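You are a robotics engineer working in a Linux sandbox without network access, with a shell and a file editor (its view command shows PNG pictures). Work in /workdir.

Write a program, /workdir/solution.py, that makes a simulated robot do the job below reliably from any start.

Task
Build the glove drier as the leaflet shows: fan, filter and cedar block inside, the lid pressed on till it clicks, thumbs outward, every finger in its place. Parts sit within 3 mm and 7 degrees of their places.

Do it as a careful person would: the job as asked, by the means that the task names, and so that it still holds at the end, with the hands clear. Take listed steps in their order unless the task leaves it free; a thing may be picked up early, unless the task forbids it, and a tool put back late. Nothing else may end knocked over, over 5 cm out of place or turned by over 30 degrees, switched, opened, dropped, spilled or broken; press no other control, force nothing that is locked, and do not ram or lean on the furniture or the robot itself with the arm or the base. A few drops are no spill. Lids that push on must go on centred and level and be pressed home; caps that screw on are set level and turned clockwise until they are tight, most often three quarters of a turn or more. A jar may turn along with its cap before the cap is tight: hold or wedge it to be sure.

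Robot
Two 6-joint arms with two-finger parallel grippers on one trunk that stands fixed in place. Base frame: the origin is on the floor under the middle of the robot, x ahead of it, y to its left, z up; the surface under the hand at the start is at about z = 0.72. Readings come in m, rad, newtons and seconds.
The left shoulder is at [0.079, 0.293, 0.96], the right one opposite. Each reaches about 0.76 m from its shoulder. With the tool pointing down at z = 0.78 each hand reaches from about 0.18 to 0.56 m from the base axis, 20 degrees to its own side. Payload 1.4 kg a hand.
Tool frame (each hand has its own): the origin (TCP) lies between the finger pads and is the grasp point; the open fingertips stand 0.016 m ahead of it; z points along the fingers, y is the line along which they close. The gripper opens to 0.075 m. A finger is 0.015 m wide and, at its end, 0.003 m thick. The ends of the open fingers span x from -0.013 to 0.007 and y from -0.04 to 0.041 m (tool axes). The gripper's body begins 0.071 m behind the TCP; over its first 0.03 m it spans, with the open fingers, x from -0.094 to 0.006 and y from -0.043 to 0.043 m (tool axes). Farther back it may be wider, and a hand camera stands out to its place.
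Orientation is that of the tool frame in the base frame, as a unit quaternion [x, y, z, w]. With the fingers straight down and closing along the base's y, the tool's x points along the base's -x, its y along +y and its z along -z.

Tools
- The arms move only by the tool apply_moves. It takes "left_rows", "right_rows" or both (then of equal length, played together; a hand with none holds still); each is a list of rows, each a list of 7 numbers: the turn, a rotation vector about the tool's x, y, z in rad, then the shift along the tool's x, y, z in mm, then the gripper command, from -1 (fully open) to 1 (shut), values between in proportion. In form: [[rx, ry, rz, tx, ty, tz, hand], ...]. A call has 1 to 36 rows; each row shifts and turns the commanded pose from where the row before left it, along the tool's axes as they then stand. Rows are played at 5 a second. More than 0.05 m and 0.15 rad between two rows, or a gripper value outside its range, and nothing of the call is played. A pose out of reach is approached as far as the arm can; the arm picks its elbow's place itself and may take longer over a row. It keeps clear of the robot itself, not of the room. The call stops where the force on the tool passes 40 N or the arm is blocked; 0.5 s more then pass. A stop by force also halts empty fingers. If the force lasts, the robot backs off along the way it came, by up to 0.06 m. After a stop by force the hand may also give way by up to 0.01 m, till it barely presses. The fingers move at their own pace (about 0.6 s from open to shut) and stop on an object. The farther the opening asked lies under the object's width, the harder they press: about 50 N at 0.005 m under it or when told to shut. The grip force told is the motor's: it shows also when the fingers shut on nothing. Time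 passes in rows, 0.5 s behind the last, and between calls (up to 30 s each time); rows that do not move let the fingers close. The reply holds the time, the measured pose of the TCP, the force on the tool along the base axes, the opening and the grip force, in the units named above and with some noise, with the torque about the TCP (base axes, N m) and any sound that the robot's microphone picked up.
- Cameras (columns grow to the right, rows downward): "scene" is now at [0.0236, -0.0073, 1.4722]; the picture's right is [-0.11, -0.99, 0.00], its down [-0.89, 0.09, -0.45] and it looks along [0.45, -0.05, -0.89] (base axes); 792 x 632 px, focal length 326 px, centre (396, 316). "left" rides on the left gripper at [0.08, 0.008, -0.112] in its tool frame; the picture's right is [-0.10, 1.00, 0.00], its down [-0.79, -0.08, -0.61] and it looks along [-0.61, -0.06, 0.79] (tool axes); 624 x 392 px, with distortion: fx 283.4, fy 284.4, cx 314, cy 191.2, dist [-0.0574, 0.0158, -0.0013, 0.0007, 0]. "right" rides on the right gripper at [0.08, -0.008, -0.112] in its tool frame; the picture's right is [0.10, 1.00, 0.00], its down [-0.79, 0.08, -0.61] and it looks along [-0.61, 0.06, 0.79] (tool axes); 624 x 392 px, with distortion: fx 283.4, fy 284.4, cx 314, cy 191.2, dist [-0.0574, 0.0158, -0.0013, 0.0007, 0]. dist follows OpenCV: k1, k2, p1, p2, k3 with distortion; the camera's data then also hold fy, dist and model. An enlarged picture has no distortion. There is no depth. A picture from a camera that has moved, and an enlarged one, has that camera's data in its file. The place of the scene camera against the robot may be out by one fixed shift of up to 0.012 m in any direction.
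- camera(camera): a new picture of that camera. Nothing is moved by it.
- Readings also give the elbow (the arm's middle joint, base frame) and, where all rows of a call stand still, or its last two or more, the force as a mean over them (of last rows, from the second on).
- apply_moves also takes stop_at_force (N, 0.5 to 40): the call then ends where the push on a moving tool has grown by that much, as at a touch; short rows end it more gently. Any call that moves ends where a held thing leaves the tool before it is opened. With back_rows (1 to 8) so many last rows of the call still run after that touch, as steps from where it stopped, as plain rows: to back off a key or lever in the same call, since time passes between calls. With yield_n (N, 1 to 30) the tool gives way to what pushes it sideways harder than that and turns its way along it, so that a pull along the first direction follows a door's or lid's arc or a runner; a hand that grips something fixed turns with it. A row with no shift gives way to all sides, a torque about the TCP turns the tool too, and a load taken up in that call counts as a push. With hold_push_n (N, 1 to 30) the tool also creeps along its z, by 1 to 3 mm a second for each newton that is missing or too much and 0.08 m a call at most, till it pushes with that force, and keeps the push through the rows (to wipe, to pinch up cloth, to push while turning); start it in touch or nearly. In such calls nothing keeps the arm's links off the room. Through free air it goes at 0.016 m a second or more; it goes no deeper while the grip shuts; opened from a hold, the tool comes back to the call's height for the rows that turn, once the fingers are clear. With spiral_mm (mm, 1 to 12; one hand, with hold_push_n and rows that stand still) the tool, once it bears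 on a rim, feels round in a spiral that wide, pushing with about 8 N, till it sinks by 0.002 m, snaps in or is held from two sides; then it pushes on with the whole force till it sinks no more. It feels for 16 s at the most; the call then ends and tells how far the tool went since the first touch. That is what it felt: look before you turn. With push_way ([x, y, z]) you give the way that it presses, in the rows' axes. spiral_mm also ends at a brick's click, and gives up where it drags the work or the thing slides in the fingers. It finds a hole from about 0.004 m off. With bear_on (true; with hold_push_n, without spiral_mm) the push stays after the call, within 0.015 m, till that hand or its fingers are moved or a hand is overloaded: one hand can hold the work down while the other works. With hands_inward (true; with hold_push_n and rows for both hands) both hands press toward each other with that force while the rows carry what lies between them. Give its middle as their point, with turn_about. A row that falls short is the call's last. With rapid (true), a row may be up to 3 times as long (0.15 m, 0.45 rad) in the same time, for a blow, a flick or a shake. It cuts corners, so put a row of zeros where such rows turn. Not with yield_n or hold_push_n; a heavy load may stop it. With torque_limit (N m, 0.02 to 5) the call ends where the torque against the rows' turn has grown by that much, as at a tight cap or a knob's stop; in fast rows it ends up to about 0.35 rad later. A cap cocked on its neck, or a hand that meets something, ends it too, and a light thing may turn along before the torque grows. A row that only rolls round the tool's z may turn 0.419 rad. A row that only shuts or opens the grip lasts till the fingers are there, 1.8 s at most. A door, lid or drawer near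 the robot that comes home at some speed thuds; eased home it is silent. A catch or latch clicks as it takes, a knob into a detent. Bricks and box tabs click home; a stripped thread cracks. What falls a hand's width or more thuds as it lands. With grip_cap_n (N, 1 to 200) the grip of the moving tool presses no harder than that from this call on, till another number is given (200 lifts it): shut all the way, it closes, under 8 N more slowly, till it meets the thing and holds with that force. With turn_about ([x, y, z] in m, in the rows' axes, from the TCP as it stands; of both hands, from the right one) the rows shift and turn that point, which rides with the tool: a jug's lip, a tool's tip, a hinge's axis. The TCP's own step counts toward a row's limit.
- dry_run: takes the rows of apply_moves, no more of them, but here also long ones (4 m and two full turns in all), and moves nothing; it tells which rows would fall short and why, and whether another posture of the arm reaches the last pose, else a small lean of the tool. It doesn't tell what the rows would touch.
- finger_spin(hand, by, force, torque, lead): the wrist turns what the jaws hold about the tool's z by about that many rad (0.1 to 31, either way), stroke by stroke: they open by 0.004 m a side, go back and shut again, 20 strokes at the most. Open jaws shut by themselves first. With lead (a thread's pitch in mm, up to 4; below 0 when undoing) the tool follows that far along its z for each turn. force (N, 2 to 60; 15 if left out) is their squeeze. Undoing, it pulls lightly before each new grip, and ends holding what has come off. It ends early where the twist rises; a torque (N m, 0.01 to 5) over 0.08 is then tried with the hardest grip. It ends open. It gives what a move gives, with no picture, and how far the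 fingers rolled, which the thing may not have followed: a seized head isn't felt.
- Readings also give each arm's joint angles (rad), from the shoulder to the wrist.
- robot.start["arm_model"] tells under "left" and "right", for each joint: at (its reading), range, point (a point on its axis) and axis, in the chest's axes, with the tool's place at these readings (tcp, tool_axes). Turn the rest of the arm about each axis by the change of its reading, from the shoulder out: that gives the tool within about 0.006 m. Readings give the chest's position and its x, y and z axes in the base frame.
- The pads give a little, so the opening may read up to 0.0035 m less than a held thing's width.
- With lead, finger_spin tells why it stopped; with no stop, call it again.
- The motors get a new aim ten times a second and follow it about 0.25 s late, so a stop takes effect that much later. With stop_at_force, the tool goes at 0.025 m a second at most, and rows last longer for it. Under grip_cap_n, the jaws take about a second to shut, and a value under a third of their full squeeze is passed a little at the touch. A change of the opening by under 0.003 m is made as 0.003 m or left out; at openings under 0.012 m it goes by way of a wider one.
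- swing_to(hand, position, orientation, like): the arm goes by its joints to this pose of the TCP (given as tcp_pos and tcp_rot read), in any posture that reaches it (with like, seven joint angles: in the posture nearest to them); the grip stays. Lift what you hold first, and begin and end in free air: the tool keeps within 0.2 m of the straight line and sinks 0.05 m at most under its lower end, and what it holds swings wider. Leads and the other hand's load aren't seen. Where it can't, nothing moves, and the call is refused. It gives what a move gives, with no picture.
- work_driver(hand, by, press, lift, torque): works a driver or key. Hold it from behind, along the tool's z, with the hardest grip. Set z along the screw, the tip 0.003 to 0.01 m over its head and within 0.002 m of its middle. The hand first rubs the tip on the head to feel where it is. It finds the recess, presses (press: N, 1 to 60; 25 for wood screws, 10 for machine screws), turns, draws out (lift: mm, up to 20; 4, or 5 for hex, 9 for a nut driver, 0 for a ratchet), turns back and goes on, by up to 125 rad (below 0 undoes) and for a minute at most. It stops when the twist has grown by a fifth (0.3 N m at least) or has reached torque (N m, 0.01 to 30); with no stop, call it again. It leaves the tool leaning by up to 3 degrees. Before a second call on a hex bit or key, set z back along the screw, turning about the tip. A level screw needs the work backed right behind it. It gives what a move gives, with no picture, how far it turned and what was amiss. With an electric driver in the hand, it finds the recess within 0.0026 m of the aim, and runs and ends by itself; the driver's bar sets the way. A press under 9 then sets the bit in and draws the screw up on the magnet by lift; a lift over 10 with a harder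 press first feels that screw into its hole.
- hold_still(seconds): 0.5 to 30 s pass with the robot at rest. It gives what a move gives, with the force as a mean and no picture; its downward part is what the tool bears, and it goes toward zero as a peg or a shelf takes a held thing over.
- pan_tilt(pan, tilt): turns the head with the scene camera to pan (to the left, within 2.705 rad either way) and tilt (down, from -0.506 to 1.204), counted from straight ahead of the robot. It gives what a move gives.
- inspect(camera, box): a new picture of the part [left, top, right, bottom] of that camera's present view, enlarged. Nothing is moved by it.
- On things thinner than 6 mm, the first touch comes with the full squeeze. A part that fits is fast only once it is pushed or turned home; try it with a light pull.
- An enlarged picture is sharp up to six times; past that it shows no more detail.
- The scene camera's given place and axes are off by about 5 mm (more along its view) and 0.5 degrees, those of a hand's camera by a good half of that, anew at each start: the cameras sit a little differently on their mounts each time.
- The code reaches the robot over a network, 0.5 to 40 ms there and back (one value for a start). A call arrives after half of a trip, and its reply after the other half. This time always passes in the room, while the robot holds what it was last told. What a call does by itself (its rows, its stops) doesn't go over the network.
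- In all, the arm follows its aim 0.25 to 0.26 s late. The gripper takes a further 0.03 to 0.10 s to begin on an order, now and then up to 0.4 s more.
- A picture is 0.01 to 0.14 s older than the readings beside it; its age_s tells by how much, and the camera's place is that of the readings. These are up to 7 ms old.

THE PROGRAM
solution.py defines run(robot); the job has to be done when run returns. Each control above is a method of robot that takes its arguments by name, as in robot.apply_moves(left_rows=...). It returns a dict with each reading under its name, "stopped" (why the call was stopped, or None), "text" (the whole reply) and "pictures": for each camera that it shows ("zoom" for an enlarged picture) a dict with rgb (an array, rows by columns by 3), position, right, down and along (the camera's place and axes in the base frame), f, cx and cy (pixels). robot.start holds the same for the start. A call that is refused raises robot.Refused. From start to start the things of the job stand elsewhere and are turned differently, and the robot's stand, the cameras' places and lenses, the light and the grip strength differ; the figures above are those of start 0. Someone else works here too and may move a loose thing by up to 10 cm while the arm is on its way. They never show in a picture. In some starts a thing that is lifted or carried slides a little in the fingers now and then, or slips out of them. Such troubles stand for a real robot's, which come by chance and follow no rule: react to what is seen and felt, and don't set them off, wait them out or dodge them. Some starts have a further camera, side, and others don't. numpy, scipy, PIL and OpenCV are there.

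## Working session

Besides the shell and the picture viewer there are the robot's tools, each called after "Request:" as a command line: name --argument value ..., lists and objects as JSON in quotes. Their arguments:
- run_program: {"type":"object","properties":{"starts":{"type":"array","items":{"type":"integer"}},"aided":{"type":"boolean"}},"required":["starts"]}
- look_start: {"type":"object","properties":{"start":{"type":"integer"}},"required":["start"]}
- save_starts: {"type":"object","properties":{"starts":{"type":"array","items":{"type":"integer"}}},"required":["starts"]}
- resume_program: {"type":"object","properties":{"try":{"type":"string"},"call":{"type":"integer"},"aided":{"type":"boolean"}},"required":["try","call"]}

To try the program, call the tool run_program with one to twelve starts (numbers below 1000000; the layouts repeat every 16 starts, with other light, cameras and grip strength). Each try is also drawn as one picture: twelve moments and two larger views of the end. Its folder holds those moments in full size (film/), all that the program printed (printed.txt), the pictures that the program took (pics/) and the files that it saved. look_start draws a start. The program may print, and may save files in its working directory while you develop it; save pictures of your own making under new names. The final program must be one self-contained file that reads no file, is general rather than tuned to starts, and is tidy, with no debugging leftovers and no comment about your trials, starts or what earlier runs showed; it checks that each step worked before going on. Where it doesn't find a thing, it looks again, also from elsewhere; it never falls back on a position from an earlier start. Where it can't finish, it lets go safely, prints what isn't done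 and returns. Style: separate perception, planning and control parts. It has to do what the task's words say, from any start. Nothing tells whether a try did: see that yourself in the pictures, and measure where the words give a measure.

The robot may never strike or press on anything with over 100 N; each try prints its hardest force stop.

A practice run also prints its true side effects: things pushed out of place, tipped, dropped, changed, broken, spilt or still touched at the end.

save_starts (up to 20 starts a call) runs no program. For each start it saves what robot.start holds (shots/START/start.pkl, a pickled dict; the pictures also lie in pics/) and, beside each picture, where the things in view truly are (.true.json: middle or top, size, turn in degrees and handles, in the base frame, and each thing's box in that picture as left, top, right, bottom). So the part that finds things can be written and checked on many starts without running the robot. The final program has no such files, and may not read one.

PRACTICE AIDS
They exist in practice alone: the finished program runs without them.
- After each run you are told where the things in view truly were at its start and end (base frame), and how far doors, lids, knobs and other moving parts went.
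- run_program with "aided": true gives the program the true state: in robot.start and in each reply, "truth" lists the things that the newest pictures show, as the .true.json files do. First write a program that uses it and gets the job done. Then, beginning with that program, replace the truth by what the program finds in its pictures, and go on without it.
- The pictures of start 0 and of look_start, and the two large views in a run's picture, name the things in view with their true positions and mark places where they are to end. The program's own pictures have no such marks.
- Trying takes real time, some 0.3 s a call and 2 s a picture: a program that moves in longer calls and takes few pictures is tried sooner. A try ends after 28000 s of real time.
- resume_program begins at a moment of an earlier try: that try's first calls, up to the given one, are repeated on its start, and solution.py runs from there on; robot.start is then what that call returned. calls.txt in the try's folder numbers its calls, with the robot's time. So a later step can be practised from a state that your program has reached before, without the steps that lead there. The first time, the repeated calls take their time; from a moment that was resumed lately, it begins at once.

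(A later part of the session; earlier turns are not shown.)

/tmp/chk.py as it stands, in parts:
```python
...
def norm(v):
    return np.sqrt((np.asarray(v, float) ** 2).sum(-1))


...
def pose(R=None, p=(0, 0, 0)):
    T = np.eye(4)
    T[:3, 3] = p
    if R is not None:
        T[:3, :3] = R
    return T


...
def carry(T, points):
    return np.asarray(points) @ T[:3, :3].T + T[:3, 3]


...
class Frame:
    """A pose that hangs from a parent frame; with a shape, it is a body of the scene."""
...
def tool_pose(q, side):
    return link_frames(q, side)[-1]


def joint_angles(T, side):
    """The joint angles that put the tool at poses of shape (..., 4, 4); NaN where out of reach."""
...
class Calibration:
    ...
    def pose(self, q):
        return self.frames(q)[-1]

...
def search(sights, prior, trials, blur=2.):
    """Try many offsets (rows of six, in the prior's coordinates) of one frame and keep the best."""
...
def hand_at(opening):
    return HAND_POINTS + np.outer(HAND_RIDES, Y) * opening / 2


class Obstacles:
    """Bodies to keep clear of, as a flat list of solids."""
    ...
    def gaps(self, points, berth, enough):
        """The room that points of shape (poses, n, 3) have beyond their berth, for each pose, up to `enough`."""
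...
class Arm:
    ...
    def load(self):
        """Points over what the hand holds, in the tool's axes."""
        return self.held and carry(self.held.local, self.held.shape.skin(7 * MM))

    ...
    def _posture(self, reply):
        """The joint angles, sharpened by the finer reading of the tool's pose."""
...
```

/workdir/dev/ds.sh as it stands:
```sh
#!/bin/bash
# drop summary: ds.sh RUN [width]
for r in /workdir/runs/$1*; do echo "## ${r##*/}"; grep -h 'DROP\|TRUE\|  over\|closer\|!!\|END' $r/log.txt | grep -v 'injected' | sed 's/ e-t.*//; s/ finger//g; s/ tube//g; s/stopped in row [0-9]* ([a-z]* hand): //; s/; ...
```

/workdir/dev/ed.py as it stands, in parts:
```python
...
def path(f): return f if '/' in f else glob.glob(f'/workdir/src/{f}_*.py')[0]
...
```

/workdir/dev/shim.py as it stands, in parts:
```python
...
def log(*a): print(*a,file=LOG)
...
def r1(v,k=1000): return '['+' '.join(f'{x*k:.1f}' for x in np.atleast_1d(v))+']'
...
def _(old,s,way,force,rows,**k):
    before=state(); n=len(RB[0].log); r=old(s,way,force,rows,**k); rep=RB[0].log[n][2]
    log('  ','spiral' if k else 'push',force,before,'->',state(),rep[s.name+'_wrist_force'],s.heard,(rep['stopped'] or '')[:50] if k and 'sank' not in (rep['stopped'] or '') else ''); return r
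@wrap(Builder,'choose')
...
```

```bash
cd /workdir; awk '/^== fan/{p=1} /SKIP fan/{exit} p' runs/037_start100/log.txt | grep -v '^   \[' | sed 's/ cpu.*//' | cut -c1-200; echo; awk '/^== /{p=1} /SKIP cedar/{exit} p' runs/037_start101/log.txt | grep -v '^   \[' | sed 's/ cpu.*//' | cut -c1-200
```

```text
== fan t=423 fan@[201.3 211.2 741.0] right z[-0.3 0.0 -0.9] y[-0.0 -1.0 -0.0] 
!! t=445 fan: the right arm was stopped: out of reach
  confirms palm True 0.42 0.99
== fan t=456 palm@[287.6 186.4 768.0] left z[0.0 0.1 -1.0] y[1.0 0.0 0.0] STOP[439.8 316.8 729.0][0.0 0.0 1.0]
  DROP palm rel [18.5 381.3 56.8]
!! t=516 fan: injected drop
  confirms palm True 0.42 0.99
== fan t=541 fan@[200.8 211.5 741.1] left z[-0.4 0.0 -0.9] y[-0.0 -1.0 -0.0] 
!! t=565 fan: the left arm was stopped: out of reach
  confirms palm True 0.42 0.99
== fan t=572 palm@[319.4 190.9 767.9] left z[0.0 0.0 -1.0] y[1.0 0.0 0.0] STOP[439.8 316.8 729.0][0.0 0.0 1.0]
!! t=632 fan: the left arm was stopped: stopped in row 5 (left hand): the held thing left the tool; the commanded pose is now the measured one
  confirms palm True 0.43 0.99
  TRUE drier palm [324.2 182.6 768.0] rel [-95.0 232.0 38.8] tilt 0
  over palm 0.72 [323.8 182.6 768.0] tilt 0
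  closer [323.8 182.6 768.0] palm -> palm 0.80 [324.5 182.2 768.0] tilt 0 e-t[-0.5 0.2 -0.0] y89.0 t0
== fan t=649 fan@[201.1 211.1 741.1] left z[-0.5 0.0 -0.9] y[0.0 1.0 0.0] STOP[419.8 330.4 729.0][0.0 0.0 1.0]
!! t=665 fan: the left arm was stopped: out of reach
  confirms palm True 0.44 0.99

== cedar block t=106 wrist tube@[316.9 -205.5 758.0] right z[0.0 0.0 -1.0] y[1.0 0.0 0.0] STOP[400.1 -169.1 729.0][0.0 0.0 1.0]
  DROP wrist tube rel [-69.1 -233.0 109.2]
!! t=136 cedar block: injected drop
  TRUE wrist tube [351.0 -182.7 758.0] rel [-69.0 -233.0 29.0] tilt 0
  over wrist tube 0.95 [351.1 -182.3 758.0] tilt 0
  closer [351.1 -182.3 758.0] wrist tube -> wrist tube 0.79 [350.4 -182.2 756.5] tilt 1 e-t[-0.6 0.8 -1.5] y157.0 t0
!! t=152 cedar block: no hand can get at the cedar block
== cedar block t=167 cedar block@[182.0 -260.7 737.0] right z[-0.9 0.0 -0.5] y[0.0 1.0 0.0] STOP[299.9 -236.9 744.0][1.0 0.0 0.0]
== cedar block t=218 cedar block@[419.0 -248.2 743.8] left z[-0.6 0.0 -0.8] y[0.0 1.0 0.0] STOP[441.2 370.8 729.0][0.0 0.0 1.0]
!! t=244 cedar block: the left arm was stopped: stopped in row 11 (left hand): the arm was blocked; the commanded pose is now the measured one
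!! t=249 freeing the left hand: the left arm was stopped: stopped in row 7 (left hand): the arm was blocked; the commanded pose is now the measured one
  TRUE cedar block [397.0 287.3 741.0] rel [-23.0 237.0 12.0] tilt 0
  over cedar block 0.87 [397.2 286.7 741.0] tilt 0
  closer [397.2 286.7 741.0] cedar block -> cedar block 0.99 [397.6 287.0 741.0] tilt 0 e-t[0.6 -0.0 -0.0] y12.0 t0
== cedar block t=276 cedar block@[397.6 287.0 741.0] left z[0.0 0.0 -1.0] y[1.0 0.0 0.0] 
  DROP cedar block rel [-1.1 92.3 71.2]
!! t=302 cedar block: injected drop
  TRUE cedar block [418.9 147.3 755.0] rel [-1.0 97.0 26.0] tilt 13
  over cedar block 0.55 [420.0 144.8 753.8] tilt 6
  closer [420.0 144.8 753.8] cedar block -> cedar block? 0.62 [420.0 145.2 758.1] tilt 42 e-t[1.0 -1.8 3.1] y-85.0 t13
  closer [420.0 145.2 758.1] cedar block -> cedar block 0.74 [419.7 146.4 753.9] tilt 13 e-t[0.7 -0.6 -1.1] y-85.0 t13
== cedar block t=327 cedar block@[419.7 146.4 753.9] left z[0.0 0.0 -1.0] y[1.0 0.0 0.0] 
  DROP cedar block rel [-1.1 93.9 43.5]
!! t=352 cedar block: injected drop
```

```bash
cd /workdir; cat > dev/oor.py <<'E'
# replies with "out of reach" or a stop, with the dry runs before: oor.py RUN...
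import sys,pickle,re,glob
for d in sorted(sum((glob.glob(f'/workdir/runs/{a}') for a in sys.argv[1:]),[])):
    L=pickle.load(open(d+'/log.pkl','rb'))
    for i,(n,k,r) in enumerate(L):
        if n=='apply_moves' and ('out of reach' in r['text'] or 'blocked' in (r['stopped'] or '')) and 'hold_push_n' not in k:
            h='left' if 'left_rows' in k else 'right'; t=[l for l in r['text'].split('\n') if 'reach' in l or 'blocked' in l]
            pre=L[i-1]; print(d[-12:],i,r['clock'],h,len(k[h+'_rows']),r[h+'_tcp_pos'],r[h+'_joint angles'],'|',' '.join(t)[:170],'| dry:',pre[2]['text'][:40] if pre[0]=='dry_run' else '-')
E
python dev/oor.py '037*' '036*' | cut -c1-400
```

```text
/036_start97 541 546.6 right 26 [0.2438, 0.2214, 0.8173] [1.229, 1.035, 0.0, 0.934, 0.757, 1.555, -0.012] | stopped in row 26 (right hand): the arm was blocked (arm near the robot's body); the commanded pose is now the measured one | dry: every row is in reach
/036_start97 642 632.5 right 26 [0.247, 0.2161, 0.8181] [1.218, 1.016, 0.0, 0.967, 0.745, 1.553, -0.014] | stopped in row 25 (right hand): the arm was blocked (arm near the robot's body); the commanded pose is now the measured one | dry: every row is in reach
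037_start100 403 443.9 right 5 [0.2102, 0.1871, 0.7978] [1.199, 1.03, 0.0, 1.014, 0.857, 1.251, -0.372] | right hand out of reach, approached as far as the arm can: row 2 (row 2: the arm would meet the robot's body; short by 0.004 m and 0.0 rad) | dry: -
037_start100 619 564.2 left 7 [0.2093, 0.2182, 0.7761] [0.257, 0.244, 0.0, 2.531, 0.602, 1.072, -1.435] | left hand out of reach, approached as far as the arm can: row 3 (row 3: the arm would meet the robot's body; short by 0.005 m and 0.0 rad) | dry: -
037_start100 889 664.2 left 4 [0.2179, 0.1925, 0.8023] [0.841, 0.579, 0.0, 2.084, 0.965, 1.738, -0.433] | left hand out of reach, approached as far as the arm can: row 2 (row 2: the arm would meet the robot's body; short by 0.012 m and 0.017 rad) | dry: -
037_start101 264 243.7 left 11 [0.3748, -0.2707, 0.8346] [1.201, 1.18, 0.0, 0.834, 0.295, 2.244, 0.515] | stopped in row 11 (left hand): the arm was blocked; the commanded pose is now the measured one | dry: -
037_start101 268 248.6 left 7 [0.3751, -0.2699, 0.8564] [1.199, 1.154, 0.0, 0.798, 0.363, 2.243, 0.515] | stopped in row 7 (left hand): the arm was blocked; the commanded pose is now the measured one | dry: -
037_start105 707 708.0 right 5 [0.2212, 0.2168, 0.7965] [1.246, 1.014, 0.0, 1.058, 0.679, 1.407, -0.36] | right hand out of reach, approached as far as the arm can: row 1 (row 1: the arm would meet the robot's body; short by 0.01 m and 0.017 rad) | dry: -
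```

```bash
cd /workdir; cat > /tmp/t9.py <<'E'
import sys; sys.path.insert(0,'/workdir/dev')
from shim import *
def scan(run):
    L=pickle.load(open(f'/workdir/runs/{run}/log.pkl','rb')); C={}; out=[]
    for h in SIDES:
        a=Arm.__new__(Arm); a.name=h; a.side=SIDES[h]; C[h]=tool_pose(a._posture(L[0][2]),a.side)
    for i,(n,k,r) in enumerate(L):
        if n=='swing_to': C[k['hand']]=pose(Rotation.from_quat(k['orientation']).as_matrix(),k['position'])
        elif n in('apply_moves','dry_run'):
            h='left' if 'left_rows' in k else 'right'; T=C[h]; Ts=[]
            for row in k[h+'_rows']: T=T@pose(rot(row[:3]),np.array(row[3:6])/1000); Ts.append(T)
            if n=='apply_moves': C[h]=T
            out.append((i,n,h,Ts,k[h+'_rows'][-1][6],r))
    return out
tr=Obstacles([Frame(shape=TRUNK)])
def gap(T,op): 
    p=carry(T,hand_at(op)); g=tr.gaps(p[:,None],0.,.1); k=g.argmin(); return f'{g[k]*1e3:.0f}@{r1(hand_at(op)[k])}'
if __name__=='__main__':
  for run,idx in (('037_start100',403),('037_start100',619),('037_start100',889),('037_start105',707)):
    O=scan(run); print('##',run,idx)
    bad=next(o for o in O if o[0]==idx); P=bad[3][-1][:3,3]
    for i,n,h,Ts,g,r in O:
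        if idx-140<i<=idx and h==bad[2] and norm(Ts[-1][:3,3]-P)<.05 and np.trace(Ts[-1][:3,:3].T@bad[3][-1][:3,:3])>2.98:
            op=(1-g)/2*OPEN
            print(i,n[:3],len(Ts),f'op {op*1e3:.0f}',r1(Ts[-1][:3,3]),'gap',gap(Ts[-1],op),'meas',r.get(h+'_tcp_pos'),r['text'][:70] if n=='dry_run' else '')
    for T in bad[3]: print('     row',r1(T[:3,3]),r1(T[:3,2],1),gap(T,op))
E
python /tmp/t9.py | cut -c1-190
```

```text
## 037_start100 403
394 dry 1 op 18 [197.7 204.7 763.5] gap 9@[-94.0 45.0 -66.0] meas None every row is in reach
395 dry 1 op 18 [205.8 188.9 804.6] gap 17@[-94.0 45.0 -66.0] meas None every row is in reach
396 dry 1 op 18 [198.0 204.4 788.4] gap 9@[-94.0 45.0 -66.0] meas None every row is in reach
398 dry 25 op 61 [214.8 188.8 807.6] gap 16@[-63.5 53.6 -54.6] meas None every row is in reach
399 app 26 op 61 [209.6 186.1 792.9] gap 11@[-86.2 51.9 -47.6] meas [0.2119, 0.1876, 0.8054] 
403 app 5 op 61 [205.1 198.3 782.5] gap 8@[-63.5 53.6 -54.6] meas [0.2102, 0.1871, 0.7978] 
     row [207.8 193.6 792.1] [-0.2 0.3 -0.9] 10@[-63.5 53.6 -54.6]
     row [206.6 195.6 788.1] [-0.2 0.3 -0.9] 9@[-63.5 53.6 -54.6]
     row [205.7 197.3 784.8] [-0.2 0.3 -0.9] 8@[-63.5 53.6 -54.6]
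     row [205.1 198.3 782.5] [-0.2 0.3 -0.9] 8@[-63.5 53.6 -54.6]
     row [205.1 198.3 782.5] [-0.2 0.3 -0.9] 8@[-63.5 53.6 -54.6]
## 037_start100 619
602 dry 1 op 38 [194.0 211.9 759.0] gap 16@[-86.2 -40.5 -47.6] meas None every row is in reach
603 dry 1 op 38 [208.9 228.8 798.4] gap 29@[-0.0 -42.1 -54.0] meas None every row is in reach
604 dry 1 op 38 [194.4 211.9 784.3] gap 16@[-33.3 -40.0 -47.6] meas None every row is in reach
607 dry 18 op 74 [217.9 228.8 801.4] gap 21@[-0.0 -60.0 -54.0] meas None every row is in reach
608 dry 22 op 74 [217.9 228.8 801.4] gap 21@[-0.0 -60.0 -54.0] meas None every row is in reach
609 dry 23 op 74 [217.9 228.8 801.4] gap 21@[-0.0 -60.0 -54.0] meas None every row is in reach
610 dry 24 op 74 [217.9 228.8 801.4] gap 21@[-0.0 -60.0 -54.0] meas None every row is in reach
611 app 25 op 74 [214.9 227.6 798.4] gap 19@[-0.0 -60.0 -54.0] meas [0.2174, 0.2291, 0.8014] 
615 app 5 op 74 [206.7 219.8 783.3] gap 12@[-28.2 -58.0 -48.0] meas [0.2114, 0.2227, 0.7856] 
619 app 7 op 74 [197.6 210.0 760.2] gap 5@[-85.3 -59.8 -55.5] meas [0.2093, 0.2182, 0.7761] 
     row [207.6 217.7 777.6] [-0.3 -0.4 -0.8] 12@[-44.3 -58.1 -47.7]
     row [205.5 215.5 772.9] [-0.3 -0.4 -0.8] 11@[-55.2 -58.4 -47.8]
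     row [203.4 213.5 768.7] [-0.3 -0.4 -0.8] 9@[-71.0 -58.4 -47.6]
     row [201.5 211.9 765.1] [-0.3 -0.4 -0.8] 7@[-86.2 -58.4 -47.6]
     row [199.8 210.5 762.1] [-0.3 -0.4 -0.8] 6@[-76.0 -59.8 -54.3]
     row [197.6 210.0 760.2] [-0.3 -0.4 -0.8] 5@[-85.3 -59.8 -55.5]
     row [197.6 210.0 760.2] [-0.3 -0.4 -0.8] 5@[-85.3 -59.8 -55.5]
## 037_start100 889
756 dry 1 op 74 [189.7 206.7 757.4] gap 7@[6.0 -39.8 15.4] meas None left hand would fall short: row 1 (row 1: the arm would meet the robot
768 dry 1 op 74 [188.2 212.1 747.4] gap 4@[8.7 -60.1 -55.7] meas None left hand would fall short: row 1 (row 1: the arm would meet the robot
794 dry 1 op 74 [188.5 206.2 757.2] gap 4@[8.7 -60.1 -55.7] meas None left hand would fall short: row 1 (row 1: the arm would meet the robot
806 dry 1 op 74 [188.1 206.6 756.8] gap -4@[8.7 -60.1 -55.7] meas None left hand would fall short: row 1 (row 1: the arm would meet the robot
814 dry 1 op 74 [188.7 206.5 757.3] gap 4@[8.7 -60.1 -55.7] meas None left hand would fall short: row 1 (row 1: the arm would meet the robot
818 dry 1 op 74 [189.0 206.9 757.3] gap 4@[8.7 -60.1 -55.7] meas None left hand would fall short: row 1 (row 1: the arm would meet the robot
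825 dry 1 op 74 [186.9 211.5 746.8] gap -3@[8.7 -60.1 -55.7] meas None left hand would fall short: row 1 (row 1: the arm would meet the robot
826 dry 1 op 74 [188.3 206.3 757.0] gap -0@[8.7 -60.1 -55.7] meas None left hand would fall short: row 1 (row 1: the arm would meet the robot
828 dry 1 op 74 [188.3 206.7 757.1] gap -1@[8.7 -60.1 -55.7] meas None left hand would fall short: row 1 (row 1: the arm would meet the robot
829 dry 1 op 74 [186.5 212.0 747.2] gap -1@[8.7 -60.1 -55.7] meas None left hand would fall short: row 1 (row 1: the arm would meet the robot
883 dry 1 op 15 [186.4 211.3 746.5] gap 4@[104.0 -24.0 -98.0] meas None every row is in reach
884 dry 1 op 15 [192.7 189.5 785.9] gap 7@[8.0 -45.0 -75.5] meas None every row is in reach
885 dry 1 op 15 [186.7 211.2 771.7] gap 7@[8.0 -45.0 -92.0] meas None every row is in reach
886 dry 18 op 74 [201.7 189.5 788.9] gap 11@[8.0 -61.0 -66.0] meas None every row is in reach
887 dry 20 op 74 [201.7 189.5 788.9] gap 11@[8.0 -61.0 -66.0] meas None every row is in reach
889 app 4 op 74 [196.8 190.5 783.9] gap 8@[8.7 -60.1 -55.7] meas [0.2179, 0.1925, 0.8023] 
     row [222.3 192.1 802.5] [-0.2 0.4 -0.9] 16@[8.7 -60.1 -55.7]
     row [205.6 189.8 789.3] [-0.2 0.5 -0.9] 10@[8.0 -61.0 -66.0]
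     row [196.8 190.5 783.9] [-0.2 0.5 -0.9] 8@[8.7 -60.1 -55.7]
     row [196.8 190.5 783.9] [-0.2 0.5 -0.9] 8@[8.7 -60.1 -55.7]
## 037_start105 707
691 dry 1 op 18 [214.4 233.1 753.8] gap 9@[-94.0 45.0 -66.0] meas None every row is in reach
692 dry 1 op 18 [214.7 209.9 792.0] gap 10@[-94.0 45.0 -66.0] meas None every row is in reach
693 dry 1 op 18 [214.7 232.6 778.7] gap 10@[-94.0 45.0 -66.0] meas None every row is in reach
695 dry 1 op 18 [214.3 232.8 754.0] gap 10@[-94.0 45.0 -75.5] meas None every row is in reach
696 dry 1 op 18 [214.6 214.8 794.9] gap 10@[-94.0 45.0 -66.0] meas None every row is in reach
697 dry 1 op 18 [214.6 232.3 778.9] gap 10@[-94.0 45.0 -66.0] meas None every row is in reach
700 dry 25 op 61 [223.6 214.7 797.9] gap 9@[-90.0 54.5 -66.0] meas None every row is in reach
701 dry 26 op 61 [223.6 214.7 797.9] gap 9@[-90.0 54.5 -66.0] meas None every row is in reach
702 dry 17 op 61 [223.6 214.7 797.9] gap 9@[-90.0 54.5 -66.0] meas None every row is in reach
703 app 35 op 61 [222.3 219.5 812.4] gap 8@[-78.9 54.3 -63.5] meas [0.2217, 0.2138, 0.7972] 
707 app 5 op 61 [217.2 226.2 773.0] gap 4@[-90.0 54.5 -66.0] meas [0.2212, 0.2168, 0.7965] 
     row [219.0 220.5 782.8] [-0.0 0.4 -0.9] 5@[-90.0 54.5 -66.0]
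     row [218.3 223.0 778.7] [-0.0 0.4 -0.9] 5@[-90.0 54.5 -66.0]
     row [217.7 224.9 775.4] [-0.0 0.4 -0.9] 4@[-90.0 54.5 -66.0]
     row [217.2 226.2 773.0] [-0.0 0.4 -0.9] 4@[-90.0 54.5 -66.0]
     row [217.2 226.2 773.0] [-0.0 0.4 -0.9] 4@[-90.0 54.5 -66.0]
```

```bash
cd /workdir; cat > /tmp/t10.py <<'E'
import sys; sys.path.insert(0,'/tmp')
from t9 import *
O=scan('037_start101')
for i,n,h,Ts,g,r in O:
    if n=='dry_run' and i<215: print(i,h[0],f'op{(1-g)/2*75:.0f}',r1(Ts[-1][:3,3],1000),gap(Ts[-1],(1-g)/2*OPEN),re.sub(r".*short by| m and| rad|clear posture.*|posture of.*","",r['text'])[:30],end=' || ') if len(Ts)==1 else 0
print()
for i,n,h,Ts,g,r in O:
    if 256<=i<=272 and n=='apply_moves': print(i,h,len(Ts),r['clock'],r1(Ts[-1][:3,3]),r[h+'_tcp_pos'],r[h+'_wrist_force'],r[h+'_moment'],r[h+'_joint angles'],np.round(joint_angles(Ts[-1],SIDES[h]),2))
E
sed -i '1a import re' /tmp/t10.py; python /tmp/t10.py | cut -c1-3500
```

```text
55 r op75 [183.9 -260.0 755.4] 1@[104.0 24.0 -98.0] every row is in reach || 56 r op75 [211.0 -253.9 791.1] 34@[104.0 24.0 -98.0] every row is in reach || 57 r op75 [184.2 -260.0 780.5] 18@[94.5 24.0 -98.0] every row is in reach || 58 r op75 [308.1 -206.3 758.9] 29@[104.0 24.0 -136.0] every row is in reach || 59 r op75 [302.8 -207.7 803.7] 24@[104.0 24.0 -131.2] every row is in reach || 60 r op75 [308.4 -206.4 784.0] 29@[104.0 24.0 -136.0] every row is in reach || 95 r op15 [182.4 -259.5 755.6] 2@[104.0 -24.0 -98.0]  0.154 0.384; no  || 96 r op15 [182.9 -259.8 755.5] 1@[104.0 24.0 -98.0]  0.159 0.419; no  || 97 r op15 [182.4 -259.5 755.6] 2@[104.0 -24.0 -98.0]  0.154 0.384; no  || 98 r op15 [183.4 -259.9 755.3] 4@[104.0 24.0 -98.0]  0.165 0.471; no  || 99 r op15 [182.4 -261.0 755.0] 4@[104.0 24.0 -98.0]  0.102 0.262; no  || 100 r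 op15 [181.6 -260.9 755.1] 0@[104.0 -24.0 -98.0]  0.052 0.122; no  || 101 l op75 [159.3 -291.7 772.5] -16@[-86.2 -58.9 -47.6]  0.088 0.436; no  || 102 r op15 [174.4 -282.8 754.3] 11@[104.0 -24.0 -98.0]  0.015 0.07; no  || 103 r op15 [172.8 -272.1 753.3] 9@[104.0 -24.0 -98.0]  0.022 0.105; no  || 104 r op15 [184.7 -260.6 764.3] 14@[104.0 24.0 -98.0]  0.093 0.262; no  || 105 r op15 [179.3 -273.8 752.9] 15@[8.0 45.0 -66.0]  0.237 1.065; no  || 106 r op15 [173.6 -278.5 753.7] 2@[104.0 -24.0 -98.0]  0.027 0.122; no  || 107 r op15 [180.3 -277.5 755.2] 18@[8.0 45.0 -66.0]  0.236 1.1; no  || 108 r op15 [170.8 -258.2 752.3] 7@[104.0 -24.0 -98.0]  0.028 0.122; no  || 109 r op15 [174.7 -284.5 753.2] 3@[104.0 -24.0 -98.0]  0.024 0.105; no  || 110 r op15 [183.5 -260.7 765.3] 12@[104.0 24.0 -98.0]  0.093 0.262; no  || 111 r op15 [169.4 -248.1 751.1] -2@[104.0 -24.0 -98.0]  0.04 0.157; no  || 112 r op15 [178.5 -264.3 751.9] 14@[8.0 45.0 -66.0]  0.242 1.065; no  || 113 r op15 [179.5 -270.6 753.3] 13@[104.0 24.0 -98.0]  0.203 0.82; no  || 114 r op15 [172.5 -270.6 753.2] 1@[104.0 -24.0 -98.0]  0.03 0.122; no  || 115 r op15 [168.6 -240.9 751.3] 5@[104.0 -24.0 -98.0]  0.034 0.14; no  || 116 r op15 [179.2 -279.6 754.7] 13@[8.0 45.0 -92.0]  0.232 1.047; no  || 117 r op15 [176.5 -248.1 750.9] 12@[8.0 45.0 -66.0]  0.254 1.1; no  || 118 r op15 [175.1 -285.5 752.0] -5@[104.0 -24.0 -98.0]  0.031 0.122; no  || 119 r op15 [191.5 -260.7 757.0] -0@[104.0 24.0 -98.0]  0.128 0.314; no  || 120 r op15 [180.1 -273.5 753.1] 17@[8.0 45.0 -66.0]  0.239 1.117; no  || 121 r op15 [168.2 -238.8 751.0] -4@[104.0 -24.0 -98.0]  0.041 0.157; no  || 122 r op15 [175.4 -287.8 751.4] 12@[104.0 -24.0 -98.0]  0.013 0.052; no  || 131 r op15 [182.4 -259.5 755.6] 2@[104.0 -24.0 -98.0] every row is in reach || 132 r op15 [209.7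 -253.6 791.2] 30@[104.0 18.0 -98.0] every row is in reach || 133 r op15 [182.8 -259.6 780.6] 12@[94.5 24.0 -98.0] every row is in reach || 134 r op15 [283.6 -239.1 759.6] 34@[82.3 -24.0 -136.0] every row is in reach || 135 r op15 [273.0 -219.7 799.0] 13@[104.0 -24.0 -136.0] every row is in reach || 136 r op15 [283.9 -239.1 779.7] 24@[104.0 -24.0 -136.0] every row is in reach || 137 r op15 [287.1 243.1 762.4] 37@[104.0 24.0 -136.0] every row is in reach || 138 r op15 [276.3 223.4 801.2] 23@[104.0 24.0 -136.0] every row is in reach || 139 r op15 [287.2 243.0 782.4] 34@[104.0 24.0 -136.0] every row is in reach || 140 r op15 [291.2 -259.5 758.1] 87@[-94.0 45.0 -66.0] every row is in reach || 141 r op15 [291.5 -282.0 797.2] 88@[-94.0 45.0 -66.0] every row is in reach || 142 r op15 [291.5 -259.6 778.2] 87@[-94.0 45.0 -66.0] every row is in reach || 1
256 left 4 234.7 [356.9 -265.6 802.1] [0.3512, -0.2662, 0.8085] [-2.0, 5.9, 1.8] [-0.02, 0.04, 0.01] [1.239, 1.18, 0.0, 0.92, 0.269, 2.283, 0.576] [-1.23  1.21  0.89  0.26  0.84 -0.57]
260 left 7 237.3 [377.7 -271.4 784.2] [0.3751, -0.2698, 0.7938] [-2.8, 6.7, 1.6] [0.02, -0.04, 0.03] [1.201, 1.253, 0.0, 0.852, 0.215, 2.25, 0.515] [-1.2   1.29  0.82  0.21  0.9  -0.5 ]
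261 left 1 238.1 [373.4 -269.3 774.5] [0.3749, -0.2716, 0.7927] [0.1, 0.4, 0.3] [0.04, -0.07, 0.02] [1.203, 1.257, 0.0, 0.853, 0.199, 2.25, 0.517] [-1.2   1.29  0.85  0.19  0.91 -0.51]
262 left 2 239.7 [373.4 -269.3 774.5] [0.3753, -0.2727, 0.7936] [-2.0, 0.8, 3.1] [0.03, 0.02, -0.02] [1.203, 1.257, 0.0, 0.853, 0.195, 2.248, 0.517] [-1.2   1.29  0.85  0.19  0.91 -0.51]
263 left 1 240.5 [373.4 -269.3 774.5] [0.3753, -0.2727, 0.7936] [-1.8, 1.0, 3.5] [0.02, 0.06, -0.01] [1.203, 1.257, 0.0, 0.853, 0.195, 2.248, 0.517] [-1.2   1.29  0.85  0.19  0.91 -0.51]
264 left 11 243.7 [380.3 -276.6 866.7] [0.3748, -0.2707, 0.8346] [0.5, -1.0, -0.3] [-0.03, 0.02, -0.03] [1.201, 1.18, 0.0, 0.834, 0.295, 2.244, 0.515] [-1.2   1.14  0.81  0.31  0.9  -0.51]
266 left 2 245.4 [374.8 -270.8 834.6] [0.3745, -0.2711, 0.8344] [0.4, 0.9, 0.9] [-0.05, 0.0, -0.03] [1.201, 1.18, 0.0, 0.834, 0.295, 2.244, 0.515] [-1.2   1.18  0.83  0.3   0.9  -0.52]
267 left 1 246.2 [374.8 -270.8 834.6] [0.3745, -0.2711, 0.8344] [-0.1, -0.7, -0.9] [-0.03, 0.0, -0.01] [1.201, 1.18, 0.0, 0.834, 0.295, 2.244, 0.515] [-1.2   1.18  0.83  0.3   0.9  -0.52]
268 left 7 248.6 [379.5 -273.7 887.8] [0.3751, -0.2699, 0.8564] [-0.4, -0.1, 0.0] [-0.02, -0.01, 0.02] [1.199, 1.154, 0.0, 0.798, 0.363, 2.243, 0.515] [-1.19  1.11  0.78  0.37  0.9  -0.51]
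270 left 2 250.3 [375.1 -269.9 856.4] [0.3745, -0.2703, 0.8561] [0.7, -0.8, -0.1] [0.03, -0.01, 0.01] [1.201, 1.154, 0.0, 0.798, 0.363, 2.243, 0.515] [-1.2   1.15  0.8   0.36  0.9  -0.51]
271 left 1 251.1 [375.1 -269.9 856.4] [0.3745, -0.2703, 0.8561] [-0.5, 0.0, -0.8] [0.0, -0.03, 0.04] [1.201, 1.154, 0.0, 0.798, 0.363, 2.243, 0.515] [-1.2   1.15  0.8   0.36  0.9  -0.51]
```

```bash
cd /workdir; tail -52 runs/037_start106/log.txt | grep -v '^   \[' | sed 's/ cpu.*//' | cut -c1-150 | head -34; for s in 102 103 104 105 107; do dev/ds.sh 037_start$s 110 | grep -v "^  closer\|^  over\|END" | head -40; done
```

```text
   seated [0.4 1.1 0.2]
  confirms medium finger True 0.48 0.94
  closer [420.2 -187.0 880.7] thumb -> thumb 0.64 [420.5 -186.8 880.2] tilt 0 
Traceback (most recent call last):
  File "/workdir/dev/shim.py", line 132, in main
    else: dv.run(rb)
          ~~~~~~^^^^
  File "/workdir/src/h3_job.py", line 215, in run
    builder.build()
    ~~~~~~~~~~~~~^^
  File "/workdir/src/h3_job.py", line 41, in build
    self.carry_on()
    ~~~~~~~~~~~~~^^
  File "/workdir/dev/shim.py", line 14, in <lambda>
    old=getattr(owner,name); ORIG.setdefault((owner,name),old); setattr(owner,name,lambda *a,**k:f(old,*a,**k))
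                                                                                                 ~^^^^^^^^^^^^
  File "/workdir/dev/inject.py", line 20, in _
    try: return old(s)
                ~~~^^^
  File "/workdir/src/h3_job.py", line 55, in carry_on
    self.attempt(seat.name, self.work_on, seat)
    ~~~~~~~~~~~~^^^^^^^^^^^^^^^^^^^^^^^^^^^^^^^
  File "/workdir/src/h3_job.py", line 29, in attempt
    action(*arguments)
    ~~~~~~^^^^^^^^^^^^
  File "/workdir/src/h3_job.py", line 154, in work_on
    part, (visit, stop, next_visit) = self.choose(seat)
                                      ~~~~~~~~~~~^^^^^^
  File "/workdir/dev/shim.py", line 14, in <lambda>
    old=getattr(owner,name); ORIG.setdefault((owner,name),old); setattr(owner,name,lambda *a,**k:f(old,*a,**k))
                                                                                                 ~^^^^^^^^^^^^
  File "/workdir/dev/shim.py", line 49, in _
    t=time.process_time(); part,leg=old(s,seat); g=leg[0].grasp.T
                                    ~~~^^^^^^^^
## 037_start102
  DROP medium rel [-32 108 220]
  TRUE medium [321 135 737] rel [-142 146 8] tilt 90
!! t=1180 the glove drier is built
## 037_start103
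  DROP filter rel [-62 -149 196]
  TRUE air filter [528 -166 733] rel [44 -174 3] tilt 90
  DROP filter rel [-169 -267 91]
  DROP lid rel [-77 -9 92]
  DROP little rel [-20 33 209]
  TRUE little [367 38 737] rel [-119 32 8] tilt 90
  DROP long rel [72 192 132]
  TRUE long [622 191 728] rel [136 185 -0] tilt 90
  DROP little rel [-0 -33 209]
  DROP long rel [130 184 173]
  TRUE long [607 232 728] rel [121 226 -0] tilt 90
  DROP long rel [-215 91 295]
  TRUE long [281 51 737] rel [-205 45 8] tilt 90
!! t=2239 the glove drier is built
## 037_start104
  DROP palm rel [-74 309 172]
!! t=490 the medium isn't where it was
  TRUE drier palm [286 309 743] rel [-141 342 14] tilt 90
  TRUE medium [-521 504 8] rel [-948 537 -720] tilt 90
  TRUE medium [-520 504 8] rel [-948 537 -720] tilt 90
  TRUE medium [-520 504 8] rel [-948 537 -720] tilt 90
  TRUE medium [-520 504 8] rel [-948 537 -720] tilt 90
  TRUE medium [-520 504 8] rel [-948 537 -720] tilt 90
  TRUE medium [-520 504 8] rel [-948 537 -720] tilt 90
  TRUE medium [-520 504 8] rel [-948 538 -720] tilt 90
  TRUE medium [-520 504 8] rel [-948 538 -720] tilt 90
  TRUE medium [-520 504 8] rel [-948 538 -719] tilt 90
  TRUE medium [-520 504 8] rel [-948 538 -719] tilt 90
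  TRUE medium [-520 504 8] rel [-948 538 -719] tilt 90
  TRUE medium [-522 504 8] rel [-948 538 -719] tilt 90
  DROP little rel [-24 -35 216]
  TRUE medium [-522 504 8] rel [-948 538 -719] tilt 90
  TRUE little [344 -65 737] rel [-81 -32 9] tilt 90
  TRUE medium [-522 504 8] rel [-948 538 -719] tilt 90
  TRUE medium [-520 504 8] rel [-948 538 -719] tilt 90
  TRUE medium [-520 504 8] rel [-948 538 -719] tilt 90
!! t=2135 right index: it can't be found
  TRUE medium [-520 504 8] rel [-948 538 -719] tilt 90
!! t=2236 right index: it can't be found
  TRUE medium [-520 504 8] rel [-948 538 -719] tilt 90
!! t=2340 right index: it can't be found
  TRUE medium [-520 504 8] rel [-948 538 -719] tilt 90
!! t=2444 right index: it can't be found
  TRUE medium [-520 504 8] rel [-948 538 -719] tilt 90
!! t=2548 right index: it can't be found
  TRUE medium [-520 504 8] rel [-948 538 -719] tilt 90
!! SKIP right index too many setbacks (right index)
!! t=2712 the glove drier is built
## 037_start105
  DROP filter rel [-167 -220 109]
!! t=268 the little isn't where it was
  TRUE air filter [241 -251 733] rel [-178 -202 4] tilt 90
  TRUE little [253 -199 744] rel [-166 -150 15] tilt 71
!! t=385 the little isn't where it was
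  TRUE little [214 -181 748] rel [-205 -132 19] tilt 90
  DROP filter rel [-44 -387 92]
  TRUE air filter [370 -439 733] rel [-49 -390 4] tilt 90
  DROP filter rel [21 -330 92]
  TRUE air filter [491 -368 733] rel [72 -319 4] tilt 90
!! t=709 fan: the right arm was stopped: out of reach
!! t=838 the little isn't where it was
  TRUE little [257 -187 737] rel [-162 -138 8] tilt 90
  DROP wrist rel [-0 73 111]
  DROP palm rel [44 -213 259]
!! t=1077 the medium isn't where it was
  TRUE drier palm [415 -244 753] rel [-4 -195 24] tilt 89
!! t=1181 the medium isn't where it was
  DROP little rel [-102 -5 130]
  TRUE little [334 -32 737] rel [-86 17 8] tilt 90
!! t=1405 left little: the left little has shifted in thes
  DROP little rel [-37 132 216]
  TRUE little [395 45 788] rel [-25 95 59] tilt 90
  DROP medium rel [-60 142 179]
  TRUE medium [249 103 737] rel [-171 153 8] tilt 90
  DROP long rel [-36 145 277]
  TRUE long [377 151 737] rel [-43 201 9] tilt 90
  DROP long rel [-34 25 262]
  TRUE long [332 -31 737] rel [-88 18 9] tilt 90
  DROP long rel [-66 59 191]
  TRUE long [352 -27 737] rel [-68 22 9] tilt 90
  TRUE long [296 329 737] rel [-124 379 9] tilt 90
!! t=2511 the glove drier is built
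## 037_start107
  DROP palm rel [-12 144 171]
!! t=583 the thumb isn't where it was
!! t=583 the medium isn't where it was
  TRUE drier palm [450 285 750] rel [-20 296 21] tilt 112
  TRUE medium [365 314 737] rel [-105 325 8] tilt 90
  TRUE thumb [-50 491 9] rel [-520 502 -719] tilt 90
  TRUE thumb [-50 491 9] rel [-520 502 -719] tilt 90
  DROP palm rel [-62 222 135]
  TRUE drier palm [397 216 743] rel [-73 227 14] tilt 90
  TRUE thumb [-50 491 9] rel [-520 502 -719] tilt 90
!! t=1008 right palm: the right palm doesn't sit right
  TRUE thumb [-50 491 9] rel [-520 502 -719] tilt 90
  TRUE thumb [-50 491 9] rel [-520 502 -719] tilt 90
  TRUE thumb [-50 491 9] rel [-520 502 -719] tilt 90
  TRUE thumb [-49 491 9] rel [-520 502 -719] tilt 90
  DROP medium rel [68 106 185]
  TRUE medium [534 135 737] rel [64 146 8] tilt 90
  TRUE thumb [-49 491 9] rel [-520 502 -719] tilt 90
  TRUE thumb [-49 491 9] rel [-520 502 -719] tilt 90
  TRUE thumb [-49 491 9] rel [-520 502 -719] tilt 90
  TRUE thumb [-49 491 9] rel [-520 502 -719] tilt 90
!! t=2035 right thumb: it can't be found
  TRUE thumb [-49 491 9] rel [-520 502 -719] tilt 90
!! t=2132 right thumb: it can't be found
  TRUE thumb [-49 491 9] rel [-520 502 -719] tilt 90
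!! t=2229 right thumb: it can't be found
  TRUE thumb [-49 491 9] rel [-520 502 -719] tilt 90
!! t=2317 right thumb: it can't be found
  TRUE thumb [-49 491 9] rel [-520 502 -719] tilt 90
!! t=2418 right thumb: it can't be found
  TRUE thumb [-49 491 9] rel [-520 502 -719] tilt 90
!! SKIP right thumb too many setbacks (right thumb)
!! t=2589 the little isn't where it was
  TRUE little [289 -10 737] rel [-181 0 8] tilt 90
!! t=2880 the glove drier is built
```

```bash
cd /workdir; awk '/t=268/{p=1} /== lid/{exit} p' runs/037_start105/log.txt | grep -v '^   \[\|^   seated\|^   push\|^   spiral' | sed 's/ cpu.*//; s/ finger//g; s/ tube//g; s/\.[0-9]\([] ]\)/\1/g' | cut -c1-150 | head -50; grep -n "closer \[38[12].*thumb" -B1 runs/037_start106/log.txt | head -8 | cut -c1-120; grep -B16 -A3 "right palm doesn't sit" runs/037_start107/log.txt | sed 's/ tool [^ ]* ag//; s/ cpu.*//' | cut -c1-170
```

```text
!! t=268 the little isn't where it was
  TRUE air filter [241 -251 733] rel [-178 -202 4] tilt 90
  TRUE little [253 -199 744] rel [-166 -150 15] tilt 71
  over little 0.70 [254 -199 743] tilt 72 filter 0.82 [240 -252 733] tilt 90
  closer [254 -199 743] little -> little 0.69 [253 -199 745] tilt 72 e-t[-0 0 1] y-138 t71
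  closer [240 -252 733] filter -> filter 0.83 [241 -251 733] tilt 90 e-t[-0 0 0] y111 t90
== filter t=284 palm@[387 -217 768] right z[0 0 -0] y[-1 -0 -0] STOP[319 176 729][0 0 1]
== filter t=330 filter@[241 -251 733] right z[-0 -1 0] y[-0 -0 -1] STOP[372 -437 733][0 1 0]
  confirms little False 0 1.0
!! t=385 the little isn't where it was
  TRUE little [214 -181 748] rel [-205 -132 19] tilt 90
  over little 0.58 [214 -181 747] tilt 90
  closer [214 -181 747] little -> little 0.82 [213 -182 747] tilt 90 e-t[-1 0 -0] y10 t90
== filter t=392 filter@[358 -430 733] right z[-0 -0 0] y[-0 -0 -1] STOP[452 -362 779][1 0 0]
  DROP filter rel [-44 -387 92]
!! t=421 filter: injected drop
  TRUE air filter [370 -439 733] rel [-49 -390 4] tilt 90
  over filter 0.87 [371 -439 733] tilt 90
  closer [371 -439 733] filter -> filter 0.83 [371 -439 733] tilt 90 e-t[0 0 0] y-77 t90
== filter t=434 filter@[371 -439 733] right z[0 -0 0] y[0 0 1] STOP[446 -382 779][1 0 0]
  DROP filter rel [21 -330 92]
!! t=469 filter: injected drop
  TRUE air filter [491 -368 733] rel [72 -319 4] tilt 90
  over filter 0.84 [491 -369 733] tilt 90
  closer [491 -369 733] filter -> filter 0.85 [491 -368 733] tilt 90 e-t[-0 0 0] y-6 t90
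== filter t=483 filter@[491 -368 733] right z[-0 -0 0] y[0 0 1] STOP[351 -416 779][1 0 0]
== filter t=539 filter@[360 -432 779] right z[0 0 -0] y[0 1 0] STOP[446 -356 779][1 0 0]
== filter t=584 filter@[435 -368 779] right z[0 0 -0] y[0 1 0] STOP[359 -429 729][0 0 1]
== filter t=628 filter@[358 -428 744] right z[0 0 -1] y[0 1 0] 
== fan t=692 fan@[219 229 741] right z[-0 0 -0] y[-0 -1 -0] 
!! t=709 fan: the right arm was stopped: out of reach
== fan t=716 fan@[219 229 741] left z[-0 0 -1] y[0 1 0] 
249-   [153] tool 1.3/0.2 ag 0.85
250:  closer [382.0 -276.7 738.0] thumb -> thumb? 0.45 [381.3 -277.1 738.0] tilt 90 
251-   [154] tool 1.5/0.2 ag 0.90
252:  closer [381.3 -277.1 738.0] thumb ->
   [101] 0.75
  closer [538.5 -101.2 739.0] ->
   [102] 0.90
  closer [209.0 439.2 730.0] ->
== right palm t=956 palm@[396.9 217.1 742.9] left z[-0.9 0.0 -0.4] y[-0.0 -1.0 -0.0] 
   [103] 0.66 0.75/320 d 0.3/0.4  e-t[-1.0 -10.0 -0.1] y-81.0 t90
   [104] 0.64 0.71/320 d 0.4/0.5  e-t[-0.8 -10.1 -0.2] y-81.0 t90
   [105] 0.54 0.57/320 d 2.2/1.9  e-t[-0.9 -10.5 0.8] y-81.0 t89
   [106] 0.57 0.52/320 d 3.0/2.2 p[0.5 3.7 30.5] r[0.2 0.2 -0.5] e-t[-1.4 -10.3 -0.6] y-91.0 t0
   [107] 0.62 0.62/320 d 1.4/1.0 p[1.0 -0.0 23.2] r[0.2 1.4 -0.8] e-t[-0.3 -10.9 -0.0] y-90.0 t1
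   [108] 0.67 0.62/320 d 0.2/0.3 p[-1.6 -0.6 12.1] r[-0.7 -1.2 0.5] e-t[-0.8 -10.6 -0.0] y-90.0 t2
   push 8 p[-0.8 0.7 1.4] r[0.1 -0.0 0.2] -> p[-8.7 0.3 -0.9] r[-0.1 2.7 1.5] [-2.9, 1.9, 6.4]  
   [109] 0.58 0.51/320 d 0.4/0.2  e-t[-1.3 -10.6 -0.2] y-90.0 t0
   [110] 0.59 0.50/320 d 0.2/0.3  e-t[-1.5 -10.4 -0.3] y-90.0 t0
   [111] 0.67 0.65/320 d 4.1/1.8  e-t[-0.4 -10.7 -0.6] y-90.0 t0
   seated [2.2 -0.6 2.4]
!! t=1008 right palm: the right palm doesn't sit right
  TRUE thumb tube [-50.0 491.3 9.0] rel [-520.0 502.0 -719.8] tilt 90
  over
   [112] 0.57
```

```bash
cd /workdir; cat > /tmp/t11.py <<'E'
import sys,re; sys.path.insert(0,'/tmp')
from t9 import *
import collections
for run in sorted(glob.glob('/workdir/runs/03[67]_*')):
    run=run.split('/')[-1]; S=[]
    for i,n,h,Ts,g,r in scan(run):
        if n=='dry_run' and 'would meet' in r['text']:
            m=re.search(r'short by (\S+) m',r['text']); S.append(f"{h[0]}{len(Ts) if len(Ts)>1 else ''}:{float(m.group(1))*1e3:.0f}/{gap(Ts[-1],(1-g)/2*OPEN).split('@')[0]}"+'A'*('another' in r['text']))
            if len(Ts)>1: ex=r['text']
    if S: print(run[-8:],len(S),' '.join(S[::len(S)//22+1]))
print(ex)
E
python /tmp/t11.py
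```

```text
_start92 3 r:17/3 r:12/5 r:8/6
_start93 10 l:15/15 l:37/17 l:22/19 l:23/15 l:35/10 l:22/12 l:7/13 l:27/21 l:38/10 l:41/13
_start97 40 r:4/17 l:21/5 l:21/5 l:39/15 l:39/15 l:20/17 l:20/17 l:26/8 l:26/8 l:6/19 l:33/6 r:104/5 l:6/19 l:20/17 l:6/19 l:33/6 l:7/19 l:22/17 l:7/19 l:33/6
_start98 16 l:48/12 l:63/5 l:70/4 l:37/15 l:24/19 l:64/5 l:72/4 l:59/5 l:62/2 l:72/4 l:60/9 l:72/3 l:67/4 l:44/7 l:51/7 l:76/1
_start99 10 r:64/10 r:81/4 r:175/9A r:174/6A r:174/7A r:183/60A r:163/39A r:181/51A r:188/100A r:186/100A
start100 377 r:73/4 r:73/4 l:75/-1 l:72/1 l:73/3 l:74/-1 l:71/2 l:88/-4 l:33/11 l:26/7 l:81/2 l:75/3 l:81/2 r:88/14 l:85/-5 l:59/8 l:66/5 l:65/5 l:67/8 l:74/3 l:81/2
start101 106 r:154/2 r:52/0 r:237/15 r:93/12 r:34/5 r:239/17 r:59/8 l:20/-5 l:64/15 l19:8/4 l21:8/4 l25:9/4 l23:6/4 l25:7/4 l22:6/4 l22:12/4 l24:6/4 l:20/15 l:63/9 l:61/10 l:74/13 l:62/11
start103 13 l:13/9 l:15/7 l:14/7 l:15/9 l:16/7 l:15/8 r:13/9 r:22/12 r:30/13 l:11/10 r:318/31 r:18/93A r:45/93
start104 8 r:19/23 l:7/22 l:32/31 r:108/56 r:51/8 l:98/13A l:59/13A l:82/-0
start105 119 r:75/17A r:185/49A l:74/5 l:74/6 l:63/-2 l:34/13 l:44/10 l:67/5 l:47/5 l:75/7 l:66/7 l:63/-2 l:71/5 l:67/5 l:40/8 l:69/5 l:34/13 r:81/7 l:27/17 l:124/10A
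start106 172 r:66/-4 r:51/10 r:78/-6 r:37/11 r:28/7 r:29/-3 r:50/11 r:34/9 r:23/-2 r:57/-1 r:54/-2 r:21/13 r:13/10 r:25/8 r:43/10 r:57/1 r:53/8 r:43/6 r:40/12 r:27/7 r:34/16 r:27/11
start107 1 r:93/100
left hand would fall short: row 23 (row 23: the arm would meet the robot's body; short by 0.007 m and 0.0 rad; no clear posture reaches the last pose from here; it does with the tool turned by [-0.244, 0.07, 0.017] rad about the base axes)
```

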